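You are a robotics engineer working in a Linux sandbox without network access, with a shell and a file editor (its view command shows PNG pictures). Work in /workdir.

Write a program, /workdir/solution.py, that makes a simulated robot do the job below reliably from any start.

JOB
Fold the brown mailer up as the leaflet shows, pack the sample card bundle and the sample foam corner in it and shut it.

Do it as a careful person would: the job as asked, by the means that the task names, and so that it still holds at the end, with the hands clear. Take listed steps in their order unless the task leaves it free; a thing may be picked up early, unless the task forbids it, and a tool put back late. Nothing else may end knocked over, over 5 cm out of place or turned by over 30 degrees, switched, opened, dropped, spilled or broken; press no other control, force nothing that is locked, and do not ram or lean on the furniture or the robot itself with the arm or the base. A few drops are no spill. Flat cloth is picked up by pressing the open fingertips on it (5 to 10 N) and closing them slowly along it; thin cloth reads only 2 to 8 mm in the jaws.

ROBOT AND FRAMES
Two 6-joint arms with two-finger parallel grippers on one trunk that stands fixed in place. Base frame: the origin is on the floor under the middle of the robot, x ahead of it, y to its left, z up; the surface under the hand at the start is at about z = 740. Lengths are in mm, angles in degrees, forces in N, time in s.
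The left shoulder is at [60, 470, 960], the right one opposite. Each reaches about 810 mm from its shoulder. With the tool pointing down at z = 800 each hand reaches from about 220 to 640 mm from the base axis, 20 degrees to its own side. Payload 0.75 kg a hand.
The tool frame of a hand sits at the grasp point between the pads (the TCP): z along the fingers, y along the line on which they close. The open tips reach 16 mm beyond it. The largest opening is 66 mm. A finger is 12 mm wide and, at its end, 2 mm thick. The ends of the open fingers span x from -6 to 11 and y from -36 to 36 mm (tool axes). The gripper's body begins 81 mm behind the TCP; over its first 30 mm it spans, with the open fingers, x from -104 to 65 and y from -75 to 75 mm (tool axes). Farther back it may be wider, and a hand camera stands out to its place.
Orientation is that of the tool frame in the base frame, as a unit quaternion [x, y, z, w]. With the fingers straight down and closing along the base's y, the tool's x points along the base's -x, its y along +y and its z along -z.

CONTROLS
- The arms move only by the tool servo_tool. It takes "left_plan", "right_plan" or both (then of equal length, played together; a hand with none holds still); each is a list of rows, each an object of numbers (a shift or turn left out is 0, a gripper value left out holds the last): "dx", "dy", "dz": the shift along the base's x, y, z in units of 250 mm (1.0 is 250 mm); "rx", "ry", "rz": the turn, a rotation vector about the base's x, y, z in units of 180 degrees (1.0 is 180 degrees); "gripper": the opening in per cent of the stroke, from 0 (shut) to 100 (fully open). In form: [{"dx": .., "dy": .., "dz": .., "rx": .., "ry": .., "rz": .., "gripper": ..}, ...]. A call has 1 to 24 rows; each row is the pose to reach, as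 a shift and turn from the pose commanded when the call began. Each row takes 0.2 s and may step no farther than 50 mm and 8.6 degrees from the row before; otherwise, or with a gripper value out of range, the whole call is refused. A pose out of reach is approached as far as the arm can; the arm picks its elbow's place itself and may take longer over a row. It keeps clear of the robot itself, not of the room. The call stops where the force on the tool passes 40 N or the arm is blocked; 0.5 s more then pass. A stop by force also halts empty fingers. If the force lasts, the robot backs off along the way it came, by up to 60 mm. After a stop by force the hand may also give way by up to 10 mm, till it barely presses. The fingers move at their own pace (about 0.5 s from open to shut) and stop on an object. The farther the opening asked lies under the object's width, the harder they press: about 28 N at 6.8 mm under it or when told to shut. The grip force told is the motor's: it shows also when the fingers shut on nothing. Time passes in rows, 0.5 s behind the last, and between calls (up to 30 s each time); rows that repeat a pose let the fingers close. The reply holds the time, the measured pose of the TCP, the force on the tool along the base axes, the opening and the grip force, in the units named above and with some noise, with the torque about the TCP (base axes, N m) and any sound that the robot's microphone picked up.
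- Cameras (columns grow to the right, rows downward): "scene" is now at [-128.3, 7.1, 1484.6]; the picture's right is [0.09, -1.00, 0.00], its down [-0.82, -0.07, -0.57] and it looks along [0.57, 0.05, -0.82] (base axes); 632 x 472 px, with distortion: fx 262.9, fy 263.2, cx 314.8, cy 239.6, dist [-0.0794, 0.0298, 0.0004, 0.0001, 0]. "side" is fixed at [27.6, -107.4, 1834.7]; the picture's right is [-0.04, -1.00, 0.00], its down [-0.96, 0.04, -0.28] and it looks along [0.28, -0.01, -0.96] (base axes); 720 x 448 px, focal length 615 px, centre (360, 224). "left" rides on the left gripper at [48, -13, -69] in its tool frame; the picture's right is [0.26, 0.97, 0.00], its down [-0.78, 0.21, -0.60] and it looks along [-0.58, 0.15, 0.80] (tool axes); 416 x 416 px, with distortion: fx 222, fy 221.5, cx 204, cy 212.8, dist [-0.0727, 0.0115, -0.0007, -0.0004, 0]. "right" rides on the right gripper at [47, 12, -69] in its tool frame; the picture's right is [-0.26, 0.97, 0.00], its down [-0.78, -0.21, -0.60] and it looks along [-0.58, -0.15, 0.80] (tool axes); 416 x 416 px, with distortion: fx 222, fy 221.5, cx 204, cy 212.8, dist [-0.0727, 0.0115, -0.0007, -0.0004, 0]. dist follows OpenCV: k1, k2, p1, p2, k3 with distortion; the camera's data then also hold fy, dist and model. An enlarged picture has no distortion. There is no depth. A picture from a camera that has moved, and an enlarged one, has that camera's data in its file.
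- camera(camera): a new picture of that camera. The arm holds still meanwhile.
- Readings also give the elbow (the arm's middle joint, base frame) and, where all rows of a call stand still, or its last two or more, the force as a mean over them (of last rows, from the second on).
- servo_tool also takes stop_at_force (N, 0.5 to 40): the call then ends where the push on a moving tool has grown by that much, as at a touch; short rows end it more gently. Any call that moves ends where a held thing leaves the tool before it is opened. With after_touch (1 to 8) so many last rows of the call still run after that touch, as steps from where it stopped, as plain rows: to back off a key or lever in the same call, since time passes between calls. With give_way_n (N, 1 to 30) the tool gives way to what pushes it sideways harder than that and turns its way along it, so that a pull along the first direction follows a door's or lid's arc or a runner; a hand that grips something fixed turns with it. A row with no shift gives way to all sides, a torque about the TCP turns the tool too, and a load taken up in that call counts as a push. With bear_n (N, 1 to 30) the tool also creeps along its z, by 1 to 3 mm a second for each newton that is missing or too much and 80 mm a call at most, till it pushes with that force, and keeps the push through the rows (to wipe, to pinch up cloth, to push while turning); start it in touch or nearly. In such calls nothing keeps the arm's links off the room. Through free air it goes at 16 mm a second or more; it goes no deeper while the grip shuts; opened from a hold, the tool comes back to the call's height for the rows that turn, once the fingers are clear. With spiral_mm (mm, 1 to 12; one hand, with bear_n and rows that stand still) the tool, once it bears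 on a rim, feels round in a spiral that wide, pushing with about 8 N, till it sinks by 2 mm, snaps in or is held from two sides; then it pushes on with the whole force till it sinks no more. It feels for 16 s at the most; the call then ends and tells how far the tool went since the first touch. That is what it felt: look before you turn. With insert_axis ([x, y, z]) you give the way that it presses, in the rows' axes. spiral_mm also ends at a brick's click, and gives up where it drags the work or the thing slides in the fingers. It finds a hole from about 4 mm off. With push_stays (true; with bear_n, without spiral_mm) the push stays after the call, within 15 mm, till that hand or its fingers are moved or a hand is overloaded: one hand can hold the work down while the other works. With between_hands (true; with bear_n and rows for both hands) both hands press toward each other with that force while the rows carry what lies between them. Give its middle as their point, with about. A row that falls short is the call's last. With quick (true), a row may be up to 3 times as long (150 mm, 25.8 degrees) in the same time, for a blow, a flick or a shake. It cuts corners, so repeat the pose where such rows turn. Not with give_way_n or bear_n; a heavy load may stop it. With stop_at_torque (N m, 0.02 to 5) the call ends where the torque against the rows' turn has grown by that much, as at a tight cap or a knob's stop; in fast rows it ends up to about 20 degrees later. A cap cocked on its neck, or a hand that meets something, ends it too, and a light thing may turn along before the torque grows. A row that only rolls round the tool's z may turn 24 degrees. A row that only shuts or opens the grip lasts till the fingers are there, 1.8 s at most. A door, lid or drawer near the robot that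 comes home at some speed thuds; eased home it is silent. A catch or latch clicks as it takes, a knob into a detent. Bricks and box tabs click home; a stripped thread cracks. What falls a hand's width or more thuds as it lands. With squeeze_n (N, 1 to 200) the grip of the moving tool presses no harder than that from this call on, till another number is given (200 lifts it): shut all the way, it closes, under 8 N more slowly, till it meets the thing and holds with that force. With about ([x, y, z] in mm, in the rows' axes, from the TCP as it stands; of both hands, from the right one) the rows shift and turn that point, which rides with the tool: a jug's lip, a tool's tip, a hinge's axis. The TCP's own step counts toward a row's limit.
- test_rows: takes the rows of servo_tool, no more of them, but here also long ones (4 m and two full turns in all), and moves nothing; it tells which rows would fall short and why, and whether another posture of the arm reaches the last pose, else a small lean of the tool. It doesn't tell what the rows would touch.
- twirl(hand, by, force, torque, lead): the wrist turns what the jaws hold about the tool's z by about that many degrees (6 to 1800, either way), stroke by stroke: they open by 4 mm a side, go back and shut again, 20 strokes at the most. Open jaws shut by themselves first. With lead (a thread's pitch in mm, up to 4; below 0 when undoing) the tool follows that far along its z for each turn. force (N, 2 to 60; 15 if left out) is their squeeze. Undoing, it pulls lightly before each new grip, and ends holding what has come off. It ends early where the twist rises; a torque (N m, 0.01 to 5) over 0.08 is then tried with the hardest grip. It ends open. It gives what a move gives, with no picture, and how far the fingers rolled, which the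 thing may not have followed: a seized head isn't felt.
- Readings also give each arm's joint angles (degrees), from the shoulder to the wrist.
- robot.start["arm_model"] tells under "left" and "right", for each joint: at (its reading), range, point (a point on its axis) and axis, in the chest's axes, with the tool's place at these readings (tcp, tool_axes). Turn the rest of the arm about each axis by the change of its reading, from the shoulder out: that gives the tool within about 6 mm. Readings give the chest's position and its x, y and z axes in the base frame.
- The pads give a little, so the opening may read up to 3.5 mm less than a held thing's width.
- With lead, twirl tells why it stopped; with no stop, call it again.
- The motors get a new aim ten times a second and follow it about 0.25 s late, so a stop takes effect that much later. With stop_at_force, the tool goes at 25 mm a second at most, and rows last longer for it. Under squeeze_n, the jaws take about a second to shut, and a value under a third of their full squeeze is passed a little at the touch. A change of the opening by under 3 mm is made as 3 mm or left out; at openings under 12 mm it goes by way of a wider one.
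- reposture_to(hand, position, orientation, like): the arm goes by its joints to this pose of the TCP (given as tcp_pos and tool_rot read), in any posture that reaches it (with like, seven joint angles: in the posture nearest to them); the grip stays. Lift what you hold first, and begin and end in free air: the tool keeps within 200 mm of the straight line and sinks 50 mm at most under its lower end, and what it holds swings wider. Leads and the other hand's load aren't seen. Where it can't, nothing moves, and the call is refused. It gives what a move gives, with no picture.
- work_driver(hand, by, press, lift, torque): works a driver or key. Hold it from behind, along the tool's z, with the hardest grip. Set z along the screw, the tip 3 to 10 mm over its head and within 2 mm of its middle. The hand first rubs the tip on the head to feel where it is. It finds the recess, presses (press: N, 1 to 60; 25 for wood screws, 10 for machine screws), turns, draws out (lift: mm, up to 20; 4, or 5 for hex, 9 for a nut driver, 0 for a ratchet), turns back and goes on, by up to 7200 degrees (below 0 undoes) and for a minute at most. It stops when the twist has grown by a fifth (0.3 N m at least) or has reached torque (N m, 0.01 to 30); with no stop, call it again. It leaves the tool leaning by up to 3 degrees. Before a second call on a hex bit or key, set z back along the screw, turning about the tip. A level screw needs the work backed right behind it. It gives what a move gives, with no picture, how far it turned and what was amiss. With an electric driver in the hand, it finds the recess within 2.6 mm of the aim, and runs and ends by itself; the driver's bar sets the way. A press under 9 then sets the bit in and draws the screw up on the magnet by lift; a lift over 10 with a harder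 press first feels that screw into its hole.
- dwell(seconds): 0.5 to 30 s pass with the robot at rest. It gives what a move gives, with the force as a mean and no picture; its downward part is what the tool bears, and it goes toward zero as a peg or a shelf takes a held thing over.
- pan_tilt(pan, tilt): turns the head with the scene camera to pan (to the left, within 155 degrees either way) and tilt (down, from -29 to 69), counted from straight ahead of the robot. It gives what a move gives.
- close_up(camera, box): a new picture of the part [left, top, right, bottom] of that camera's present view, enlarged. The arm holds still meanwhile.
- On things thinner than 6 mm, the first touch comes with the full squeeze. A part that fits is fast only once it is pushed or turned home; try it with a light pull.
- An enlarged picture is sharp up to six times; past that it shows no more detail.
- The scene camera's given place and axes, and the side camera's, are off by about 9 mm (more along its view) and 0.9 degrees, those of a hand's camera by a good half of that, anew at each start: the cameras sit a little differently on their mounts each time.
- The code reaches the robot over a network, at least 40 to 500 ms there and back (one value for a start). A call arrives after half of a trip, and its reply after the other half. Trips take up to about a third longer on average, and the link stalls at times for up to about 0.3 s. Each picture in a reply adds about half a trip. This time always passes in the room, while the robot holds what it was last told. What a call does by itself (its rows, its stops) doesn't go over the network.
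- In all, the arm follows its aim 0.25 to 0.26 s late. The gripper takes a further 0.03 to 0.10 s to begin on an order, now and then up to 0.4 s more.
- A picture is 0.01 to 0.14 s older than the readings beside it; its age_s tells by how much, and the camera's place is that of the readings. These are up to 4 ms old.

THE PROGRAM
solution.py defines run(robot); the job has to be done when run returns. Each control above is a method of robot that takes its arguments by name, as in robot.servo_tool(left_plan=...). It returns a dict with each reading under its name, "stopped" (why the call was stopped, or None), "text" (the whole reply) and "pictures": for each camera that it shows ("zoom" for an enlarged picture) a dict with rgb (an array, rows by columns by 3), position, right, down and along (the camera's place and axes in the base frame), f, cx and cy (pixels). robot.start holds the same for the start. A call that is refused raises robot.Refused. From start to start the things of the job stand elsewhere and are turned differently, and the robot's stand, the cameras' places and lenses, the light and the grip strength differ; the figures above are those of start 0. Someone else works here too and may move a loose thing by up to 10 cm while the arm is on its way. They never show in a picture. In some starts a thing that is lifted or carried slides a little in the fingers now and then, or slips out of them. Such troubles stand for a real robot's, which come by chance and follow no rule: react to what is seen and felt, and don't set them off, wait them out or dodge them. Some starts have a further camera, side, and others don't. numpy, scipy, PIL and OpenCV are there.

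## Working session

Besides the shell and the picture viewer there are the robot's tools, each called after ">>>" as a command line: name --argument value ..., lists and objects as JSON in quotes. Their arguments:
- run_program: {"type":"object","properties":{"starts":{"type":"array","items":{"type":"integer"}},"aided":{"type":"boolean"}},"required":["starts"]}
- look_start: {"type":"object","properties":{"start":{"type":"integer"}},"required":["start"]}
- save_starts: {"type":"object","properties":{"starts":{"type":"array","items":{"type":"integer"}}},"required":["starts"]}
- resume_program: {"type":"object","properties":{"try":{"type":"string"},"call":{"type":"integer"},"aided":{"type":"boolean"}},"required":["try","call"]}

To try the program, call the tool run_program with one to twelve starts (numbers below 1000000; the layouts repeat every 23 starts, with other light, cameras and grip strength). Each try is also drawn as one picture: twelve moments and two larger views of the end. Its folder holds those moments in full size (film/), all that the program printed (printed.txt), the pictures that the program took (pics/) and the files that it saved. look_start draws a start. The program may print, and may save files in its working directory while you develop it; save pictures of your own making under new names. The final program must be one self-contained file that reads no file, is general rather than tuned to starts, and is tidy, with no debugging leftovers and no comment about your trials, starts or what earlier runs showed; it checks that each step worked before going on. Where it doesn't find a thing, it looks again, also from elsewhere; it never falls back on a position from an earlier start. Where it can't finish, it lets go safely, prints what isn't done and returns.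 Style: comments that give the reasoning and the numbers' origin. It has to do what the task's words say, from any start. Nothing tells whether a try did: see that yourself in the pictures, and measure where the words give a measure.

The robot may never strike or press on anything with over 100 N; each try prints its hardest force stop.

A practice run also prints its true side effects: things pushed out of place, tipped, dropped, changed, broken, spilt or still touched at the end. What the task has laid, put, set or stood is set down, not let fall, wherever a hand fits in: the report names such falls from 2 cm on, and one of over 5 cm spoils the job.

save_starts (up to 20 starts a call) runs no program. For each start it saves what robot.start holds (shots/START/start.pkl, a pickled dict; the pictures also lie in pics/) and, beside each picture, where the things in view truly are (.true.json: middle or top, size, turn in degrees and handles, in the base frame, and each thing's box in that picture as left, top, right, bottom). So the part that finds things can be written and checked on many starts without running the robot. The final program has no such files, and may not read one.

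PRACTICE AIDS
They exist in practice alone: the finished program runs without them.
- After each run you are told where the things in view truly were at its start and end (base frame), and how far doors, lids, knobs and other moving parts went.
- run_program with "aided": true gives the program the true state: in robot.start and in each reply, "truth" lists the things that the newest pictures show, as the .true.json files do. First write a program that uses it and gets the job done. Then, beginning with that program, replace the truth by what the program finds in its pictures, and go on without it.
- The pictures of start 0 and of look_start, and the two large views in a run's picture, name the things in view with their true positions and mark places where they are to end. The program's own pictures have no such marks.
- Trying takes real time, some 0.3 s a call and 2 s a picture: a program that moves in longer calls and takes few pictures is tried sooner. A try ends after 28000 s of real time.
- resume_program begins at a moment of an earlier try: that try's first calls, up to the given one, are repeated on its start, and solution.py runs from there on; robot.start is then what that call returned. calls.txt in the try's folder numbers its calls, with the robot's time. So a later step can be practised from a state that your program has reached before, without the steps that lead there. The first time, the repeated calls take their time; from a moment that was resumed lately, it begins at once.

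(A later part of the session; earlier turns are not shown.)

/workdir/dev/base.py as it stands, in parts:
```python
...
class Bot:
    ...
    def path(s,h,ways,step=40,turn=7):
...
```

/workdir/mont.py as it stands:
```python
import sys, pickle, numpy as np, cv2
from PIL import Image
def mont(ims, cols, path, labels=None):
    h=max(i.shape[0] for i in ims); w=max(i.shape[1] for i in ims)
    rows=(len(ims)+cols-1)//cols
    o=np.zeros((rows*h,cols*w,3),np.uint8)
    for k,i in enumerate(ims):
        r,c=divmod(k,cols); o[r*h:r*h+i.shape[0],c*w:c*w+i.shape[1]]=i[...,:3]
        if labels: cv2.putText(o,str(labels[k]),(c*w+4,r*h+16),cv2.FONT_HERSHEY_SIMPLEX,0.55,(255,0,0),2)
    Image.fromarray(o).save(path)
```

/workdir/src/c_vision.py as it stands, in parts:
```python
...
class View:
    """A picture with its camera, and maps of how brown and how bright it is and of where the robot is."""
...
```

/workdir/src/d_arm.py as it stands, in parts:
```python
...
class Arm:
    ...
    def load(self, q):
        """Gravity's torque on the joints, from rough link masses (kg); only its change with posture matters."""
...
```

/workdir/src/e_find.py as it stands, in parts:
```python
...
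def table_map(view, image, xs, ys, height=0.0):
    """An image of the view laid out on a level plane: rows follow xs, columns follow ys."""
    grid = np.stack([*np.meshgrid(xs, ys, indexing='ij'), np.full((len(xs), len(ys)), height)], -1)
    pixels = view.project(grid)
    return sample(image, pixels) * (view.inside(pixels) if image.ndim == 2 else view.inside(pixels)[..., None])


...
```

```bash
cd /workdir && cat src/g_hands.py src/h_fold.py dev/devjob.py dev/coll.py dev/dry.py dev/mv.py dev/show.py dev/lib.py
```

```text
# ---------------------------------------------------------------- simple moves
UP = np.array([0.0, 0.0, 1.0])


def finger(R, toward, opening):
    """The end of the finger that lies toward a direction, in the tool frame."""
    return TIP + [0, np.sign(R[:, 1] @ toward) * opening / 2, 0]


class Hands(Cell):
    """Moves that the steps of the job are made of; places are in the mailer's frame."""

    def way(self, point, R, opening=None, tip=TIP, push=(0, 0, 0)):
        R = self.mailer.axes @ R
        return Way(self.mailer.world(point) - R @ tip, R, opening, self.mailer.axes @ push)

    def where(self, hand, tip=TIP):
        p, R = self.arm[hand].pose()
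        return self.mailer.local(p + R @ tip)

    def go(self, hand, *ways, **options):
        return self.move({hand: ways}, **options)

    def touch(self, hand, *ways, step=6, turn=4, **options):
        """A slow move in contact."""
        return self.move({hand: ways}, step=step, turn=turn, free=False, **options)

    def wait(self, seconds):
        self.take(self.robot.dwell(seconds=seconds))

    def swing(self, **goals):
        """Takes hands through free air by their joints, never lower than the lower end of the way."""
        ways = {}
        for hand, goal in goals.items():
            arm = self.arm[hand]
            arm.trim = np.zeros(3)
            q = arm.posture(goal.p, goal.R)
            if q is None:
                raise Failed(f'the {hand} arm does not reach {np.round(goal.p + TABLE)}')
            count = 1 + int(np.abs(q - arm.wanted).max() / np.radians(4.5))
            poses = [arm.pose(between_q) for between_q in np.linspace(arm.wanted, q, count + 1)]
            floor = min(poses[0][0][2], goal.p[2])
            ways[hand] = [Way([*p[:2], max(p[2], floor)], R, goal.opening) for p, R in poses[1:]]
        return self.move(ways, step=48, turn=8.4)

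    def shift(self, hand, by, opening=None, **options):
        """Ends any push and moves straight from where the hand is."""
        arm = self.arm[hand]
        p, R = arm.pose()
        arm.wanted, arm.trim = arm.q, np.zeros(3)
        return self.go(hand, Way(p + self.mailer.axes @ by, R, opening), **options)

    def rest(self, *hands):
        self.swing(**{hand: Way(REST[hand], DOWN) for hand in hands})

    def settle(self, hand, way, within=0.8):
        """Goes to a pose in free air and trims the aim until the fingertips stand over it."""
        arm = self.arm[hand]
        for attempt in range(4):
            self.go(hand, way, free=attempt == 0)
            p, R = arm.pose()
            miss = (way.p + way.R @ TIP - p - R @ TIP) * [1, 1, 0]
            if np.abs(miss).max() < within:
                break
            arm.trim = arm.trim + miss

    def press(self, hand, way):
        """Comes down on a surface and bears on it."""
        return self.touch(hand, *[Way(way.p, way.R, way.opening)] * 2, way, step=4)

    def hold(self, hand, point, R, force=20):
        """Pins the mailer to the table with the shut fingertips."""
        point, back = np.array([*point, 6.0]), -R[:, 2]
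        self.swing(**{hand: self.way(point + 50 * back + 75 * UP, R, 0)})
        self.go(hand, self.way(point + 12 * UP, R))
        self.press(hand, self.way(point, R, push=-force * UP))

    def let_go(self, hand):
        self.shift(hand, 12 * UP, step=6, free=False)
        back = -self.mailer.axes.T @ self.arm[hand].pose()[1][:, 2]
        self.shift(hand, 50 * back + 65 * UP)
# ---------------------------------------------------------------- folding
LEVEL = -1.8


class Folder(Hands):
    def drag_points(self, goal):
        """For each hand a flat spot of the blank that it reaches well, here and at the goal, far from the other."""
        spots = [(x * s, y) for s in (-1, 1) for x, y in ((125, 0), (195, 0), (60, 0), (115, 85), (60, 88), (55, 170), (60, -88))]
        spots = [(x, y) for x, y in spots if abs(y) < 60 or abs(self.mailer.folds['back' if y > 0 else 'front']) < 5]

        def ease(hand, spot):
            places = [m.world([*spot, 0]) for m in (self.mailer, goal)]
            return min(min(p[0] - 265, 560 - np.linalg.norm((p - self.arm[hand].points[0])[:2]) + 60, 30) for p in places)

        def apart(a, b):
            return min((m.world([*a, 0]) - m.world([*b, 0]))[1] for m in (self.mailer, goal))

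        return max(((a, b) for a in spots for b in spots if apart(a, b) > 140),
                   key=lambda ab: min(ease('left', ab[0]), ease('right', ab[1])) + 0.05 * min(apart(*ab), 260))

    def drag(self, goal):
        """Slides the mailer toward a place with a fingertip of each hand."""
        turn = wrap(goal.yaw - self.mailer.yaw)
        part = min(1, 40 / max(abs(turn), 1))
        start, change = np.array([self.mailer.x, self.mailer.y, self.mailer.yaw]), np.array([goal.x - self.mailer.x, goal.y - self.mailer.y, turn]) * part
        stations = [Mailer(*(start + change * k)) for k in np.linspace(0, 1, 5)]
        spots = dict(zip(HANDS, self.drag_points(stations[-1])))
        R = {hand: aim([0.1, 0.45 * SIDE[hand], -1], [-1, 0, 0]) for hand in HANDS}

        def at(hand, mailer, height, push=(0, 0, 0)):
            return Way(mailer.world([*spots[hand], height]) - R[hand] @ TIP, R[hand], 0, push)

        self.swing(**{hand: at(hand, stations[0], 110) for hand in HANDS})
        self.move({hand: [at(hand, stations[0], 16)] for hand in HANDS})
        for hand in HANDS:
            self.press(hand, at(hand, stations[0], 5, -13 * UP))
        ways = {}
        for hand in HANDS:
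            along = at(hand, stations[-1], 0).p - at(hand, stations[0], 0).p
            along = along / max(np.linalg.norm(along), 15)
            ways[hand] = [at(hand, m, 5, 3 * along - 13 * UP) for m in stations[1:]]
        longest = max(np.linalg.norm(ways[hand][-1].p - at(hand, stations[0], 5).p) for hand in HANDS)
        fine = np.linspace(0, 1, 2 + int(longest / 9))[1:]
        self.move({hand: [at(hand, Mailer(*(start + change * k)), 5, ways[hand][0].push) for k in fine] for hand in HANDS}, free=False)
        for hand in HANDS:
            self.shift(hand, 15 * UP, step=6, free=False)
        self.move({hand: [at(hand, stations[-1], 110)] for hand in HANDS})
        self.rest(*HANDS)
        self.mailer = Mailer(*(start + change), self.mailer.folds)

    def grip_at(self, crease, outward, camera):
        """Poses with one fingertip at a crease and the hand tilted away from the other finger."""
        crease, outward = np.array([*crease, 4.0]), np.array([*outward, 0.0])

        def grip(tilt, opening, width=None, inset=0, lift=0, force=0):
            R = aim(outward * np.tan(np.radians(tilt)) - UP, camera)
            return self.way(crease - inset * outward + lift * UP, R, opening, finger(R, -outward, width or opening), -force * UP)

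        return grip

    def first_lift(self, hand, grip, inset, width, tilt=54, level=-2.3, force=17):
        self.swing(**{hand: grip(level, OPEN, inset=inset, lift=110)})
        self.settle(hand, grip(level, OPEN, inset=inset, lift=12))
        self.press(hand, grip(level, OPEN, inset=inset, force=force))
        self.touch(hand, *[grip(level, w, inset=i, force=force) for w, i in zip(np.linspace(OPEN, width, 4)[1:], np.linspace(inset, -1, 4)[1:])])
        self.note('bitten %.0f T%s' % (self.reply[hand + '_grip_force'], self.reply[hand + '_wrist_torque']))
        if self.touch(hand, grip(tilt, width, inset=-1, force=force), turn=4):
            self.note('tilted %.0f' % self.reply[hand + '_grip_force'])
            self.touch(hand, grip(tilt / 2, width, inset=-1, force=force), turn=5)
        self.touch(hand, grip(tilt / 2, OPEN, inset=1, force=12))
        self.touch(hand, grip(tilt / 2, OPEN, inset=1, lift=5))
        self.go(hand, grip(tilt / 2, OPEN, lift=110))

    def second_lift(self, hand, grip, tilt=43):
        self.swing(**{hand: grip(LEVEL, OPEN, inset=3, lift=110)})
        self.settle(hand, grip(LEVEL, OPEN, inset=3, lift=45))
        self.press(hand, grip(LEVEL, OPEN, inset=3, force=13))
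        self.touch(hand, *[grip(LEVEL, w, OPEN, inset=3, force=13) for w in (56, 46, 36, 26, 16, 4, 4, 4)])
        self.note('shut %.0f' % self.reply[hand + '_grip_force'])
        width = self.arm[hand].width
        inset = 3 - (OPEN - width) / 2
        self.touch(hand, grip(tilt, None, width, inset=inset, force=12), turn=4)
        self.note('over')
        self.touch(hand, grip(-12, None, width, inset=inset, force=10), turn=6)
        self.touch(hand, *[grip(-12, min(width + w, OPEN), width, inset=inset, lift=4) for w in (12, 26)])
        self.go(hand, grip(-12, None, width, inset=inset - 18, lift=110))

    def fold_ear(self, hand, wall, last=124):
        s, t = SIDE[hand], -1 if wall == 'front' else 1
        R = aim([-s * 0.78, 0, -1], [0, 0, -1])

        def at(angle, z, radius=46, opening=24):
            a = np.radians(angle)
            point = [s * (90 + radius * np.cos(a)), t * (60 - radius * np.sin(a)), z]
            return self.way(point, R, opening, finger(R, [0, t, 0], opening))

        self.swing(**{hand: at(-20, 100, 90, 40)})
        self.go(hand, at(-20, 25, 80, 40), at(-20, 11, 50, 40), step=20)
        self.touch(hand, at(0, 11, opening=30), at(20, 12), at(40, 15), step=6)
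        self.note('ear 40')
        self.touch(hand, *[at(a, 24, 42, 12) for a in np.linspace(60, last - 10, 5)], step=7)
        self.note('ear pushed')
        self.touch(hand, at(90, 26, 44, 12), at(50, 30, 50, 12), step=15)
        self.go(hand, at(40, 110, 80, 12))

    def side_way(self, hand, u, z, lean, opening, outer=False, Y=-12, push=(0, 0, 0), lift=0):
        """A pose for a side wall: the inner (or outer) fingertip u mm out from the middle, the hand leaning outward."""
        s = SIDE[hand]
        R = aim([-s * np.tan(np.radians(lean)), 0, -1], [0, 1, 0])
        return self.way([s * u, Y, z], R, opening, finger(R, [s if outer else -s, 0, 0], opening), push)

    def raise_side(self, hand):
        def at(radius, angle, opening=OPEN):
            return self.side_way(hand, HALF_X + radius * np.cos(np.radians(angle)), radius * np.sin(np.radians(angle)), 44, opening, True, Y=0)

        self.swing(**{hand: at(175, 31, 40)})
        self.go(hand, at(145, 8, 40))
        self.touch(hand, at(138, 2, 40), at(79, 3, 40), step=9)
        self.note('under')
        for part in ((at(70, 15, 40), at(58, 28, 46)), (at(52, 45, 60),), (at(52, 62), at(54, 76))):
            self.touch(hand, *part, step=6)
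            self.note('raised')
        self.touch(hand, at(60, 50), at(110, 28), step=14)
        self.go(hand, at(175, 36), at(205, 46))

    def roll_side(self, hand):
        self.swing(**{hand: self.side_way(hand, 195, 170, 1, OPEN)})
        self.go(hand, self.side_way(hand, 195, 80, 1, OPEN))
        for part in (((160, 88, 3, 66), (107, 92, 7, 66)), ((90, 88, 10, 66), (74, 81, 10, 66)), ((63, 72, 10, 66), (60, 60, 10, 66), (60, 58, 10, 44)),
                     ((61, 49, 8, 39), (66, 38, 5, 33)), ((74, 30, 2, 24), (80, 27, 0, 17)), ((85, 25, 0, 9),)):
            self.touch(hand, *[self.side_way(hand, *p) for p in part], step=5, turn=3)
            self.note('roll %d' % part[-1][0])
from lib import *
import os
SHORT={'front wall':'front','back wall':'back','lid':'lid','tuck flap':'flap'}
for _h in HANDS: SHORT.update({_h+' outer wall':_h+' outer',_h+' wall top':_h+' top',_h+' inner wall':_h+' inner',_h+' front ear':_h+' front ear',_h+' back ear':_h+' back ear',_h+' lid wing':_h+' wing'})
def tfolds(truth): return {SHORT[t['name'][13:]]:t['now'] for t in truth or [] if 'now' in t}
def tpose(truth):
    for t in truth or []:
        if t['name']=='brown mailer': return t['centre'][:2]+[t['yaw'],t['tilt']]
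    return []
def ab(n): return ''.join(w[0] for w in n.split()) if ' ' in n else n
def fs(f,lim=1.5): return ' '.join('%s=%.0f'%(ab(k),v) for k,v in sorted(f.items()) if abs(v)>lim)
class Rec:
    def __init__(s,robot): s.robot=robot; s.start=robot.start; s.log=[]; s.n=0; s.truth=None; s.job=None; s.tag=''; s.Refused=robot.Refused
    def __getattr__(s,name):
        f=getattr(s.robot,name)
        def call(**kw):
            r=f(**kw); s.n+=1
            if r.get('stopped'): print('STOP',s.n,r['stopped'])
            if 'sound' in r.get('text','').lower() or 'click' in r.get('text','').lower(): print('HEARD',s.n,[l for l in r['text'].split('\n') if 'sound' in l.lower() or 'click' in l.lower()])
            for c,p in (r.get('pictures') or {}).items():
                if name not in('camera','close_up'): continue
                s.truth=r.get('truth'); p=dict(p); p['truth']=s.truth; p['tag']=s.tag; p['n']=s.n; p['state']={k:v for k,v in s.job.reply.items() if k not in('pictures','text','truth','arm_model')}
                j=s.job; p['scene_error']=j.scene_error; p['mailer']=j.mailer and (j.mailer.x,j.mailer.y,j.mailer.yaw,dict(j.mailer.folds)); p['errors']={h:j.arm[h].errors for h in HANDS}
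                s.log.append((kw.get('camera')+('_zoom' if c=='zoom' else ''),p))
            return r
        return call
def begin(robot,cls,ck=None):
    rec=Rec(robot)
    if ck:
        d=pickle.load(open(ck,'rb')); j=object.__new__(cls); j.__dict__.update(d['job']); j.robot=rec; rec.n=d['n']; j.reply=d['reply']
    else: j=cls(rec)
    rec.job=j; return j
def check(j,name):
    if getattr(j,'dry',0): return
    d={k:v for k,v in j.__dict__.items() if k not in('robot','reply','play','move')}
    pickle.dump(dict(job=d,n=j.robot.n,reply={k:v for k,v in j.reply.items() if k!='pictures'}),open('ck_%s.pkl'%name,'wb')); print('CK',name,j.robot.n)
def end(j): pickle.dump(j.robot.log,open('log.pkl','wb'))
def peek(j,tag,P=None,rad=150):
    j.robot.tag=tag
    if P is None: v=j.mailer_view(j.mailer)
    else: v=j.close_up(j.mailer.world(np.array(P)+rad*np.array([[1,0,0],[-1,0,0],[0,1,0],[0,-1,0]])))
    j.robot.tag=''; f=tfolds(j.robot.truth); print(tag,'|',fs(f),tpose(j.robot.truth)); return v,f
def tip(j,h,t=TIP): p,R=j.arm[h].pose(); return j.mailer.local(p+R@t)
def rep(j,h,tag='',t=TIP):
    a=j.arm[h]; p,R=a.pose(a.wanted); print(tag,h[0],'want',j.mailer.local(p+R@t),'at',tip(j,h,t),'F',a.force@j.mailer.axes)
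def at(j,P,R,g=None,t=TIP,F=(0,0,0)):
    R=j.mailer.axes@R; return Way(j.mailer.world(P)-R@t,R,g,j.mailer.axes@F)
class Dry:
    start=None; Refused=Exception
    def dwell(s,**k): return s.job.reply
def dry(j):
    def play(commands,**o):
        for h,p in commands.items():
            a=j.arm[h]; a.command=p[-1][0]; a.q=a.command+a.lag(a.command,0)
            for q,g in p:
                if g is not None: a.opening=a.width=g
            P,R=a.pose(); z=min((P+R@(TIP+[0,s*a.opening/2,0]))[2] for s in(-1,1)); a.force=np.array([0,0,3*max(0,2-z)])
        return True
    for a in j.arm.values(): a.lag_terms=a.lag_terms*0; a.learn=lambda k:0; a.lead=lambda q,p:0*q
    j.play=play; j.close_up=lambda *a,**k:None; j.picture=lambda *a,**k:None; j.mailer_view=lambda *a,**k:None
    j.fit_mailer=lambda v,g,*a,**k:(g,300,1.0); j.robot.robot.job=j; j.dry=True
_begin=begin
def begin(robot,cls,ck=None):
    if isinstance(robot,Dry) and not ck:
        robot.start=pickle.load(open('/workdir/shots/12/start.pkl','rb')); j=_begin(robot,cls); j.mailer=Mailer(*eval(os.environ.get('M','387,130,-88')))
        for h,a in j.arm.items(): a.q=a.wanted=a.command=a.solve(REST[h],DOWN,a.q)
        j.prepare=lambda:None
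    else: j=_begin(robot,cls,ck)
    if isinstance(robot,Dry): dry(j)
    return j

def trace(j):
    move=j.move; j.robot.moves=[]
    def wrapped(ways,**o):
        q0={h:j.arm[h].q for h in ways}; ok=move(ways,**o)
        for h in ways:
            a=j.arm[h]; p,R,pts,ax=a.chain(a.q)
            j.robot.moves.append(dict(h=h,q=a.q,q0=q0[h],qc=a.command,want=a.wanted,s=a.heading,g=a.load(a.q),F=a.force,T=np.array(j.reply.get(h+'_wrist_torque',[0,0,0])),free=o.get('free',True),J=np.r_[np.cross(ax,p-pts).T,ax.T],R=R,tag=j.robot.tag,n=j.robot.n))
        return ok
    j.move=wrapped
def end(j):
    pickle.dump(j.robot.log,open('log.pkl','wb')); pickle.dump(j.robot.__dict__.get('moves',[]),open('moves.pkl','wb'))
def tf(j,n=None,P=(0,-60,30),r=110):
    j.close_up(j.mailer.world(np.array(P)+r*np.array([[1,0,0],[-1,0,0],[0,1,0],[0,-1,0]]))); f=tfolds(j.robot.truth)
    return f.get(n,np.nan) if n else fs(f)
def hover(j,h,w,tol=0.8):
    a=j.arm[h]; off=np.zeros(3)
    for k in range(4):
        j.move({h:[Way(w.p+off,w.R,w.opening)]},free=k==0); e=w.p-a.pose()[0]
        if np.abs(e[:2]).max()<tol: break
        off=off+e*[1,1,0]
    return j.mailer.axes.T@off
def relook(j,tag='look'):
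    v,f=peek(j,tag); j.mailer=j.fit_mailer(v,j.mailer.but(f))[0]
def wait(j,s): j.take(j.robot.dwell(seconds=s))
def note(j,tag):
    j.robot.tag=tag; j.close_up(j.mailer.world(np.array([[230,0,0],[-230,0,0],[0,200,100],[0,-120,0]]))); j.robot.tag=''
    if getattr(j,'dry',0): return
    s=' '.join('%s%s w%.0f F%s'%(h[0],np.round(j.where(h)).astype(int).tolist(),j.arm[h].width,np.round(j.arm[h].force@j.mailer.axes).astype(int).tolist()) for h in HANDS if j.where(h)[2]<170).replace(', ',',')
    print(' ',tag,s,'|',fs(tfolds(j.robot.truth)),str(tpose(j.robot.truth)).replace('.0','').replace(' ',''))
Hands.note=note
def relook(j,tag='look',dryf=None):
    if getattr(j,'dry',0): j.mailer=j.mailer.but(dryf); return
    j.robot.tag=tag; v=j.mailer_view(j.mailer); j.robot.tag=''; f=tfolds(j.robot.truth); m,c,s=j.fit_mailer(v,j.mailer.but(f),slack=14); j.mailer=m
    print(tag,'|',fs(f),tpose(j.robot.truth),'fit %.0f %.0f %.1f n%d %.2f'%(m.x,m.y,m.yaw,c,s))
def fold(j,**f):
    j.mailer=j.mailer.but({k.replace('_',' '):v for k,v in f.items()})
from lib import *
from scipy.spatial import cKDTree
def boxpts(x,y,z,s=12):
    g=[np.linspace(a,b,max(2,int(abs(b-a)/s)+2)) for a,b in (x,y,z)]; P=np.stack(np.meshgrid(*g,indexing='ij'),-1).reshape(-1,3)
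    lo,hi=P.min(0),P.max(0); return P[((P==lo)|(P==hi)).any(1)]
def hand_cloud(hand,g):
    parts={}
    for s,n in ((-1,'f-'),(1,'f+')):
        P=[]
        for d in list(range(0,74,5))+[85,97]:
            w=5.5+0.32*min(d,73)
            P+=[[2.5+x,s*(g/2+y),16-d] for x in np.linspace(-w,w,3+int(w/6)) for y in (0.087*min(d,73),min(1.8+0.43*d,27))]
        parts[n]=np.array(P)
    cy=13*SIDE[hand]
    parts['rail']=boxpts((-25,25),(-77,77),(-110,-81)); parts['cam']=boxpts((30,68),(cy-18,cy+18),(-105,-62))
    parts['d405']=boxpts((-104,-25),(-23,23),(-150,-95)); parts['wrist']=boxpts((-30,30),(-30,30),(-220,-110),18)
    return parts
def cloud(arm,q,g):
    p,R=arm.pose(q); parts={k:p+v@R.T for k,v in hand_cloud(arm.hand,g).items()}
    _,_,pts,_=arm.chain(q); a,b=pts[2],pts[4]; u=unit(b-a); v=unit(np.cross(u,[0,0.1,1])); w=np.cross(u,v)
    parts['forearm']=np.array([a+(b-a)*t+32*(np.cos(k)*v+np.sin(k)*w) for t in np.linspace(0,1,14) for k in np.arange(0,6.2,0.8)])
    return parts
def boxdist(P,lo,hi):
    d=np.maximum(np.array(lo)-P,P-np.array(hi)); return np.where((d<0).all(1),d.max(1),np.linalg.norm(d.clip(0),axis=1))
def panel_dist(m,P,names=None):
    out={}
    for n,(R,t) in m.placed().items():
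        if names and n not in names: continue
        L=(P-t)@R; o=PANELS[n]['outline']; near=(L[:,:2]>o.min(0)-25).all(1)&(L[:,:2]<o.max(0)+25).all(1)&(abs(L[:,2])<25)
        if not near.any(): continue
        c=o.astype(np.float32); d=np.array([max(0,-cv2.pointPolygonTest(c,(float(x),float(y)),True)) for x,y in L[near,:2]])
        out[n]=np.hypot(d,L[near,2]-1.5).min()-1.5
    return out
def audit(j,qs,gs,panels=False):
    C={h:cloud(j.arm[h],qs[h],gs[h]) for h in HANDS}; out={}
    A={h:np.vstack(list(C[h].values())) for h in HANDS}; N={h:np.concatenate([[k]*len(v) for k,v in C[h].items()]) for h in HANDS}
    d,i=cKDTree(A['left']).query(A['right']); k=d.argmin(); out['arms']=(d[k],N['left'][i[k]]+'/'+N['right'][k],18)
    for h in HANDS:
        d=boxdist(A[h],[-400,-605,-100],[185,605,93]); out[h[0]+' deck']=(d.min(),N[h][d.argmin()],10)
        d=boxdist(A[h]-np.outer(A[h][:,2],[0.3,0,0]),[495,-700,-100],[900,50,265]); out[h[0]+' leaflet']=(d.min(),N[h][d.argmin()],10)
        k=~np.isin(N[h],['f-','f+']); out[h[0]+' table']=(A[h][k,2].min(),N[h][k][A[h][k,2].argmin()],12)
        out[h[0]+' q5']=(abs(np.degrees(qs[h][4])),'',14); a=j.arm[h]
        lim=np.degrees(np.minimum(qs[h]-a.limits[:,0],a.limits[:,1]-qs[h])); out[h[0]+' lim']=(lim.min(),'j%d'%lim.argmin(),8)
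        out[h[0]+' reach']=(np.degrees(np.radians(168.7)-qs[h][2]),'',22)
        if panels and j.mailer:
            for part,P in C[h].items():
                if panels=='body' and part in('f-','f+'): continue
                for n,d in panel_dist(j.mailer,P).items(): out['%s %s:%s'%(h[0],part,n)]=(d,'',6)
    return out
def watch(j,panels='body'):
    play=j.play
    def wrapped(commands,**o):
        worst={}; gs={h:j.arm[h].opening for h in HANDS}
        for i in range(max(map(len,commands.values()))):
            qs={h:j.arm[h].q for h in HANDS}
            for h,p in commands.items():
                q,g=p[min(i,len(p)-1)]; qs[h]=q+j.arm[h].lag(q,0)-j.arm[h].lead(q,getattr(j,'_push',{}).get(h,j.arm[h].push)); gs[h]=gs[h] if g is None else g
            for k,v in audit(j,qs,gs,panels).items():
                if v[0]<v[2] and (k=='arms' or k[0] in [h[0] for h in commands]) and v[0]<worst.get(k,(1e9,))[0]: worst[k]=v
        s=' '.join('%s=%.0f%s;'%(k,v[0],v[1] and '('+v[1]+')') for k,v in worst.items())
        if s and s!=getattr(watch,'last',''): print('   !',*[('%s:%d'%(f.name,f.lineno)) for f in __import__('traceback').extract_stack() if f.name not in('wrapped','move','wm') and 'workdir' in f.filename and 'dev' not in f.filename][-2:],s)
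        watch.last=s
        return play(commands,**o)
    j.play=wrapped
    move=j.move
    def wm(ways,**o):
        j._push={h:(w[-1].push+j.arm[h].push)/2 for h,w in ways.items()}
        return move(ways,**o)
    j.move=wm
class Mock:
    Refused=Exception
    def __init__(s,st=12): s.start=pickle.load(open('/workdir/shots/%d/start.pkl'%st,'rb'))
def mock(cls,m,st=12):
    j=cls(Mock(st)); j.mailer=m
    for h,a in j.arm.items(): a.q=a.wanted=a.command=a.solve(REST[h],DOWN,a.q)
    def play(commands,**o):
        for h,p in commands.items():
            a=j.arm[h]; a.q=a.command=p[-1][0]
            for q,g in p:
                if g is not None: a.opening=a.width=g
        return True
    j.play=play; return j
import sys,os,runpy; sys.path.insert(0,'/workdir/dev')
import devjob
os.makedirs('/tmp/dry',exist_ok=True); os.chdir('/tmp/dry')
runpy.run_path('/workdir/solution.py')['run'](devjob.Dry())
from vis import *
d=rundir(sys.argv[1]); M=pickle.load(open(d+'/moves.pkl','rb')); a,b=int(sys.argv[2]),int(sys.argv[3])
j=pickle.load(open('/workdir/runs/024_start12/ck_cal.pkl','rb'))['job']
for m in M:
    if a<=m['n']<=b:
        arm=j['arm'][m['h']]; p,R=arm.pose(m['q']); pc,Rc=arm.pose(m['qc']); pw,Rw=arm.pose(m['want'])
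        print(m['n'],m['h'][0],'tip',p+R@TIP,'want-tip',pw+Rw@TIP-p-R@TIP,'cmd-tip',pc+Rc@TIP-p-R@TIP,'dR',np.degrees(turn_between(Rw,R)),'F',m['F'],'T',np.round(m['T']*10))
import sys,glob,pickle,numpy as np,cv2
sys.path.insert(0,'/workdir')
from mont import *
def last(): return sorted(glob.glob('/workdir/runs/*'),key=lambda p:int(p.split('/')[-1].split('_')[0]))[-1]
def rundir(a):
    if a=='-': return last()
    n,_,s=str(a).partition(':'); return sorted(glob.glob('/workdir/runs/%03d_start%s'%(int(n),s or '*')))[0]
if __name__=='__main__':
    d=rundir(sys.argv[1]); L=pickle.load(open(d+'/log.pkl','rb'))
    cols=int(sys.argv[2]); sc=float(sys.argv[3]); idx=eval(sys.argv[4]) if len(sys.argv)>4 else range(len(L))
    idx=[i for i in idx if i<len(L)]
    ims=[cv2.resize(L[i][1]['rgb'],None,fx=sc,fy=sc,interpolation=cv2.INTER_AREA) for i in idx]
    mont(ims,cols,'/workdir/v/a.png',[f"{i} {L[i][1].get('tag','')}" for i in idx]); print(d,len(L))
import glob,pickle,sys,time
for _f in sorted(glob.glob('/workdir/src/*.py')): exec(compile(open(_f).read(),_f,'exec'))
np.set_printoptions(precision=1,suppress=True,linewidth=200)
```

View /workdir/start0/pics/000_scene.png

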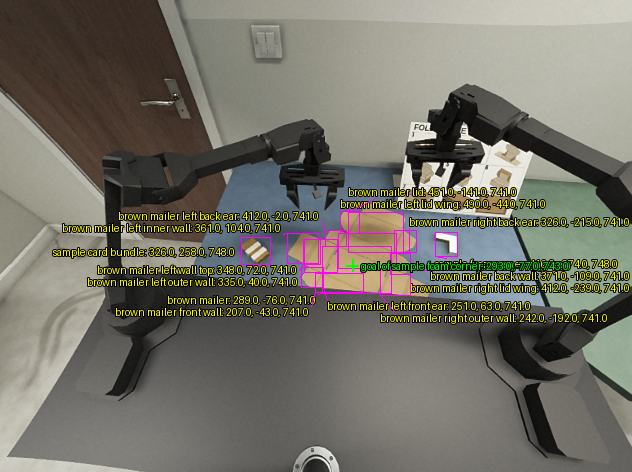

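```bash
cd /workdir && ls v runs/041_start12 runs/039_start12 runs/040_start12 | head -80; cat shots/12/pics/*scene*.true.json | head -c 5000
```

```text
runs/039_start12:
calls.txt
ck_roll.pkl
ck_up.pkl
film
film.png
log.pkl
moves.pkl
pics
printed.txt
solution.py

runs/040_start12:
calls.txt
film
film.png
log.pkl
moves.pkl
pics
printed.txt
solution.py

runs/041_start12:
calls.txt
film
film.png
log.pkl
moves.pkl
pics
printed.txt
solution.py

v:
a.png
b.png
{"time_s": 0.0, "things": [{"name": "brown mailer", "centre": [387.0, 130.0, 741.0], "size": [186.0, 113.0, 3.0], "yaw": -88.0, "tilt": 0, "foot_top_z": [740.0, 743.0], "box": [312, 237, 378, 282]}, {"name": "sample card bundle", "centre": [391.0, 453.0, 748.0], "size": [50.0, 90.0, 17.0], "yaw": 55.0, "tilt": 0, "foot_top_z": [740.0, 757.0], "box": [244, 215, 274, 237]}, {"name": "brown mailer inside", "top": [391.0, 130.0, 743.0], "size": [142.0, 86.0], "yaw": -88.0}, {"name": "sample foam corner", "centre": [531.0, -172.0, 748.0], "size": [70.0, 70.0, 17.0], "yaw": 33.0, "tilt": 0, "foot_top_z": [740.0, 757.0], "box": [438, 243, 462, 266]}, {"name": "brown mailer right wall top", "centre": [391.0, -30.0, 741.0], "moves": "turns", "axis": [-1.0, -0.03, 0.0], "pivot": [391.0, -26.0, 741.0], "now": 0.0, "shut_open": [90.0, 0.0], "box": [390, 261, 399, 289]}, {"name": "brown mailer right inner wall", "centre": [392.0, -64.0, 741.0], "handles": [[393.0, -87.0, 741.0]], "moves": "turns", "axis": [-1.0, -0.03, 0.0], "pivot": [392.0, -33.0, 741.0], "now": 0.0, "shut_open": [90.0, 0.0], "box": [392, 261, 418, 296]}, {"name": "brown mailer right outer wall", "centre": [391.0, 5.0, 741.0], "moves": "turns", "axis": [-1.0, -0.03, 0.0], "pivot": [390.0, 37.0, 741.0], "now": -0.0, "shut_open": [90.0, 0.0], "box": [369, 254, 398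, 290]}, {"name": "brown mailer right front ear", "centre": [304.0, 13.0, 741.0], "handles": [[308.0, -6.0, 741.0]], "moves": "turns", "axis": [-1.0, -0.03, 0.0], "pivot": [301.0, 38.0, 741.0], "now": -0.0, "shut_open": [90.0, 0.0], "box": [363, 283, 385, 302]}, {"name": "brown mailer right back ear", "centre": [477.0, 18.0, 741.0], "handles": [[474.0, -2.0, 741.0]], "moves": "turns", "axis": [-1.0, -0.03, 0.0], "pivot": [478.0, 43.0, 741.0], "now": 0.0, "shut_open": [90.0, 0.0], "box": [378, 240, 396, 258]}, {"name": "brown mailer front wall", "centre": [300.0, 128.0, 741.0], "moves": "turns", "axis": [-0.03, 1.0, 0.0], "pivot": [331.0, 129.0, 741.0], "now": 0.0, "shut_open": [90.0, 0.0], "box": [305, 264, 369, 300]}, {"name": "brown mailer back wall", "centre": [475.0, 132.0, 741.0], "moves": "turns", "axis": [0.03, -1.0, 0.0], "pivot": [444.0, 132.0, 741.0], "now": -0.0, "shut_open": [90.0, 0.0], "box": [326, 224, 382, 253]}, {"name": "brown mailer left wall top", "centre": [383.0, 290.0, 741.0], "moves": "turns", "axis": [1.0, 0.03, 0.0], "pivot": [383.0, 286.0, 741.0], "now": 0.0, "shut_open": [90.0, 0.0], "box": [293, 232, 307, 256]}, {"name": "brown mailer left outer wall", "centre": [384.0, 255.0, 741.0], "moves": "turns", "axis": [1.0, 0.03, 0.0], "pivot": [385.0, 223.0, 741.0], "now": -0.0, "shut_open": [90.0, 0.0], "box": [294, 231, 325, 263]}, {"name": "brown mailer left inner wall", "centre": [382.0, 324.0, 741.0], "handles": [[381.0, 347.0, 741.0]], "moves": "turns", "axis": [1.0, 0.03, 0.0], "pivot": [383.0, 293.0, 741.0], "now": 0.0, "shut_open": [90.0, 0.0], "box": [276, 227, 305, 256]}, {"name": "brown mailer left front ear", "centre": [298.0, 243.0, 741.0], "handles": [[301.0, 262.0, 741.0]], "moves": "turns", "axis": [1.0, 0.03, 0.0], "pivot": [296.0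, 218.0, 741.0], "now": -0.0, "shut_open": [90.0, 0.0], "box": [293, 259, 313, 279]}, {"name": "brown mailer right lid wing", "centre": [565.0, 30.0, 741.0], "handles": [[577.0, 7.0, 741.0]], "moves": "turns", "axis": [-1.0, -0.03, 0.0], "pivot": [562.0, 53.0, 741.0], "now": 0.0, "shut_open": [90.0, 0.0], "box": [380, 218, 398, 240]}]}
```

```bash
cd /workdir && cat runs/039_start12/printed.txt runs/040_start12/printed.txt | cut -c1-260; python3 dev/show.py 39 4 0.55 "list(range(16))"; ls pics
```

```text
STOP 161 stopped in row 1 (right hand): the held thing left the tool; the commanded pose is now the measured one
  upright r[55,-53,5] w2 F[-6,2,12] | front=88 lfe=61 li=26 lo=8 [362,122,-93,0]
CK up 163
  roll 107 l[-137,-12,92] w66 F[0,-2,0] r[56,-54,5] w2 F[-5,1,11] | front=89 lfe=61 li=26 lo=8 [361,122,-92,0]
  roll 74 l[-104,-12,79] w66 F[0,-1,1] r[57,-54,5] w2 F[-5,1,12] | front=89 lfe=61 li=26 lo=8 [361,122,-92,0]
  roll 60 l[-81,-13,56] w44 F[-1,-1,0] r[57,-54,5] w2 F[-5,1,11] | front=89 lfe=61 li=26 lo=8 [361,121,-92,0]
  roll 66 l[-80,-10,42] w33 F[0,-2,4] r[57,-54,5] w2 F[-6,2,11] | front=89 lfe=61 li=26 lo=7 [361,121,-92,0]
  roll 80 l[-86,-10,32] w17 F[0,-1,2] r[57,-54,5] w2 F[-6,1,13] | front=89 lfe=57 li=26 lo=6 [361,121,-92,0]
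  roll 85 l[-88,-11,29] w9 F[1,1,3] r[57,-54,5] w2 F[-5,1,13] | front=89 lfe=56 li=26 lo=6 [361,121,-92,0]
CK roll 179
  free l[-90,-10,133] w30 F[1,0,0] r[57,-54,5] w2 F[-5,1,12] | front=89 lfe=46 li=26 lo=5 [361,121,-92,0]
push120 117.5 (66 F1); rest 47.6 (63 F2); 
push120 50.5 (63 F1); rest 44.9 (63 F2); 
push120 50.3 (63 F3); rest 45.9 (63 F2); 
push120 50.3 (63 F1); held1 50.3 (63 F1); rest 48.6 (63 F2); 
push120 50.3 (63 F1); held4 50.3 (63 F0); rest 49.9 (63 F2); 
push120 50.3 (63 F1); held10 50.3 (63 F1); rest 48.1 (63 F2); 
push135 50.3 (63 F1); rest 50.1 (63 F3); 
push150 50.3 (63 F3); rest 46.2 (63 F2); 
push165 50.5 (63 F2); rest 48.0 (63 F2); 
/workdir/runs/039_start12 8
```

View /workdir/v/a.png

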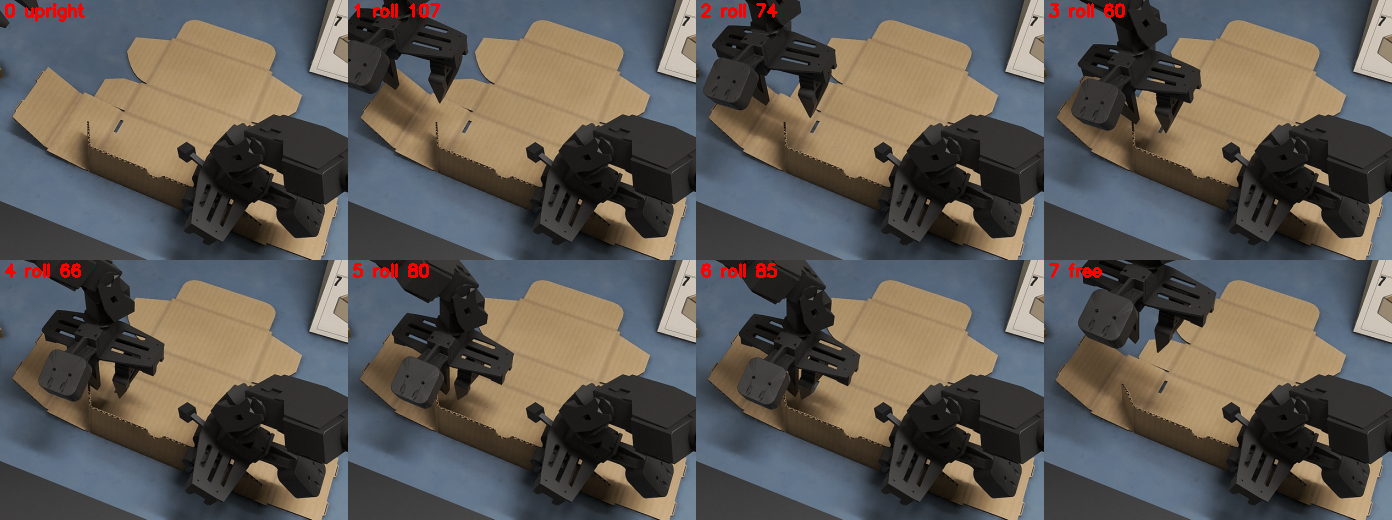

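```bash
cd /workdir && for n in 035 036; do cat runs/${n}_start12/solution.py; echo; cut -c1-220 runs/${n}_start12/printed.txt; done; grep -l "135" runs/*/printed.txt
```

```text
import sys; sys.path.insert(0,'/workdir/dev')
from devjob import *
from coll import *
def run(robot):
    j=begin(robot,Folder,'/workdir/runs/034_start12/ck_lift.pkl')
    try:
        trace(j); watch(j); h='left'; s=-1
        j.second_lift(h,j.grip_at((s*30,-56.6),(0,-1),[s,0,0])); j.rest(h); relook(j,dryf=dict(front=70)); check(j,'front')
        if j.mailer.folds['front']<60: return
        j.hold("right",(45,-5),aim([-0.6,0.1,-1],[0,1,0])); 
        j.fold_ear(h,'front',aim([0.45,0,-1],[0,-1,0])); j.rest(h); relook(j,dryf={'left front ear':70}); check(j,'ear')
        j.raise_side(h); j.note('let go'); fold(j,left_outer=48); check(j,'raise')
        fold(j,left_outer=90,left_top=90,left_inner=90)
        j.roll_side(h); check(j,'roll')
        j.touch(h,j.side_way(h,75,27,0,30)); j.go(h,j.side_way(h,75,130,0,30)); j.note('free')
    finally: end(j)

STOP 83 stopped in row 3 (left hand): the force on the tool passed its limit at 40 N (the readings are from after the stop); the commanded pose is now the measured one
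  shut 0 l[-33,-89,6] w52 F[1,1,0] | front=20 li=24 [388,127,-89,0]
   ! second_lift:80 touch:26 l table=11(rail);
STOP 85 stopped in row 7 (left hand): the held thing left the tool; the commanded pose is now the measured one
  over l[-29,-62,6] w3 F[-4,-6,12] | front=126 li=24 [383,123,-89,0]
look | front=67 li=24 [392.0, 125.0, -89.0, 0] fit 396 124 -89.6 n269 0.83
CK front 92
   ! press:69 touch:26 r d405:right front ear=3;
STOP 98 stopped in row 3 (left hand): the force on the tool passed its limit at 48 N (the readings are from after the stop); the commanded pose is now the measured one
  ear pushed l[-74,-31,44] w0 F[-3,-2,2] r[45,-5,5] w0 F[1,0,1] | front=82 li=24 [419,97,-100,0]
look | front=67 [422.0, 101.0, -101.0, 0] fit 426 100 -101.4 n214 0.78
CK ear 104
  under l[-180,-7,36] w66 F[0,2,-2] r[27,-29,4] w0 F[-1,-1,0] | front=67 li=24 [422,101,-101,0]
  raised l[-83,-5,87] w66 F[0,-2,1] r[27,-29,4] w0 F[1,1,0] | front=67 li=38 [395,33,-85,0]
  let go r[27,-29,4] w0 F[0,-1,1] | front=67 li=38 [395,33,-85,0]
CK raise 114
   ! roll_side:120 swing:44 l lim=1(j5);
   ! roll_side:121 go:22 l lim=-0(j5);
   ! roll_side:124 touch:26 l lim=1(j5);
  roll 107 l[-140,-5,92] w66 F[-1,-1,1] r[27,-29,4] w0 F[0,0,1] | front=67 li=38 [395,33,-85,0]
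   ! roll_side:124 touch:26 l lim=6(j5);
  roll 74 l[-106,-8,80] w66 F[-1,-2,0] r[27,-29,4] w0 F[-1,0,1] | front=67 li=38 [395,33,-85,0]
  roll 60 l[-83,-8,59] w44 F[0,-2,2] r[27,-29,4] w0 F[0,0,0] | front=67 li=38 [395,33,-85,0]
  roll 66 l[-84,-8,42] w33 F[-1,-2,0] r[27,-29,4] w0 F[0,1,1] | front=67 li=38 [395,33,-85,0]
  roll 80 l[-90,-7,32] w17 F[-1,-2,1] r[27,-29,4] w0 F[-1,1,2] | front=67 li=38 [395,33,-85,0]
  roll 85 l[-91,-9,28] w8 F[1,0,0] r[27,-29,4] w0 F[1,-1,2] | front=67 li=38 [395,33,-85,0]
CK roll 131
  free l[-93,-6,135] w30 F[0,0,0] r[27,-29,4] w0 F[-1,-1,0] | front=67 li=38 [395,33,-85,0]
import sys; sys.path.insert(0,'/workdir/dev')
from devjob import *
from coll import *
def run(robot):
    j=begin(robot,Folder,'/workdir/runs/034_start12/ck_lift.pkl')
    try:
        trace(j); watch(j); h='left'; s=-1
        for k in range(3):
            j.second_lift(h,j.grip_at((s*30,-56.6),(0,-1),[s,0,0])); j.rest(h); relook(j,dryf=dict(front=70))
            if j.mailer.folds['front']>60: break
        else: return
        check(j,'front')
        j.hold("right",(45,5),aim([-0.6,0.1,-1],[0,1,0])); j.note('held')
        j.fold_ear(h,'front',aim([0.45,0,-1],[0,-1,0])); j.rest(h); relook(j,dryf={'left front ear':70}); check(j,'ear')
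        if j.mailer.folds['left front ear']<50: return
        j.raise_side(h); j.note('let go'); fold(j,left_outer=48); check(j,'raise')
        fold(j,left_outer=90,left_top=90,left_inner=90)
        j.roll_side(h); check(j,'roll')
        j.touch(h,j.side_way(h,75,27,0,30)); j.go(h,j.side_way(h,75,130,0,30)); j.note('free')
    finally: end(j)

  shut 33 l[-34,-92,8] w44 F[-5,-3,22] | front=23 li=24 [387,128,-89,0]
STOP 86 stopped in row 3 (left hand): the force on the tool passed its limit at 40 N (the readings are from after the stop); the commanded pose is now the measured one
  over l[-31,-89,16] w40 F[0,1,0] | front=22 li=24 [395,126,-89,0]
STOP 88 stopped in row 3 (left hand): the force on the tool passed its limit at 41 N (the readings are from after the stop); the commanded pose is now the measured one
look | front=15 li=24 [395.0, 126.0, -89.0, 0] fit 399 125 -89.5 n294 0.85
  shut 28 l[-32,-92,7] w44 F[-3,-3,22] | front=22 li=24 [393,126,-89,0]
  over l[-30,-76,36] w34 F[-6,-1,38] | front=53 li=24 [407,125,-92,0]
look | front=45 li=24 [405.0, 124.0, -92.0, 0] fit 409 123 -92.2 n261 0.77
  shut 29 l[-38,-93,32] w15 F[-4,-2,16] | front=50 li=24 [401,125,-92,0]
STOP 114 stopped in row 12 (left hand): the held thing left the tool; the commanded pose is now the measured one
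  over l[-35,-96,13] w5 F[-1,-1,16] | front=135 li=24 [353,126,-92,0]
look | front=73 li=24 [359.0, 126.0, -93.0, 0] fit 364 125 -93.1 n250 0.82
CK front 121
   ! press:69 touch:26 r d405:right front ear=3;
  held r[45,5,4] w0 F[1,1,26] | front=73 [359,126,-93,0]
  ear pushed l[-90,-31,37] w0 F[-21,-13,14] r[49,11,5] w0 F[8,0,32] | front=107 lfe=27 li=24 lo=-7 lt=5 rbe=2 ro=2 [372,120,-100,2]
look | front=73 lfe=11 [372.0, 120.0, -100.0, 0] fit 376 119 -100.6 n234 0.84
CK ear 134
runs/008_start12/printed.txt
runs/010_start12/printed.txt
runs/029_start12/printed.txt
runs/035_start12/printed.txt
runs/036_start12/printed.txt
runs/040_start12/printed.txt
```

```bash
cd /workdir && cat > dev/tops.py <<'E'
from lib import *
sys.path.insert(0,'/workdir')
from mont import *
ims=[]
for s in range(23):
    st=pickle.load(open('/workdir/shots/%d/start.pkl'%s,'rb')); v=View(st['pictures']['scene'])
    xs,ys=np.arange(800,140,-4.),np.arange(600,-600,-4.)
    im=table_map(v,v.rgb,xs,ys).astype(np.uint8).copy()
    for x in (200,400,600): cv2.line(im,(0,int((800-x)/4)),(300,int((800-x)/4)),(255,255,0),1)
    cv2.line(im,(150,0),(150,200),(255,255,0),1)
    ims.append(im)
mont(ims,5,'/workdir/v/a.png',[str(i) for i in range(23)])
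E
python3 dev/tops.py
```

```text
(no output)
```

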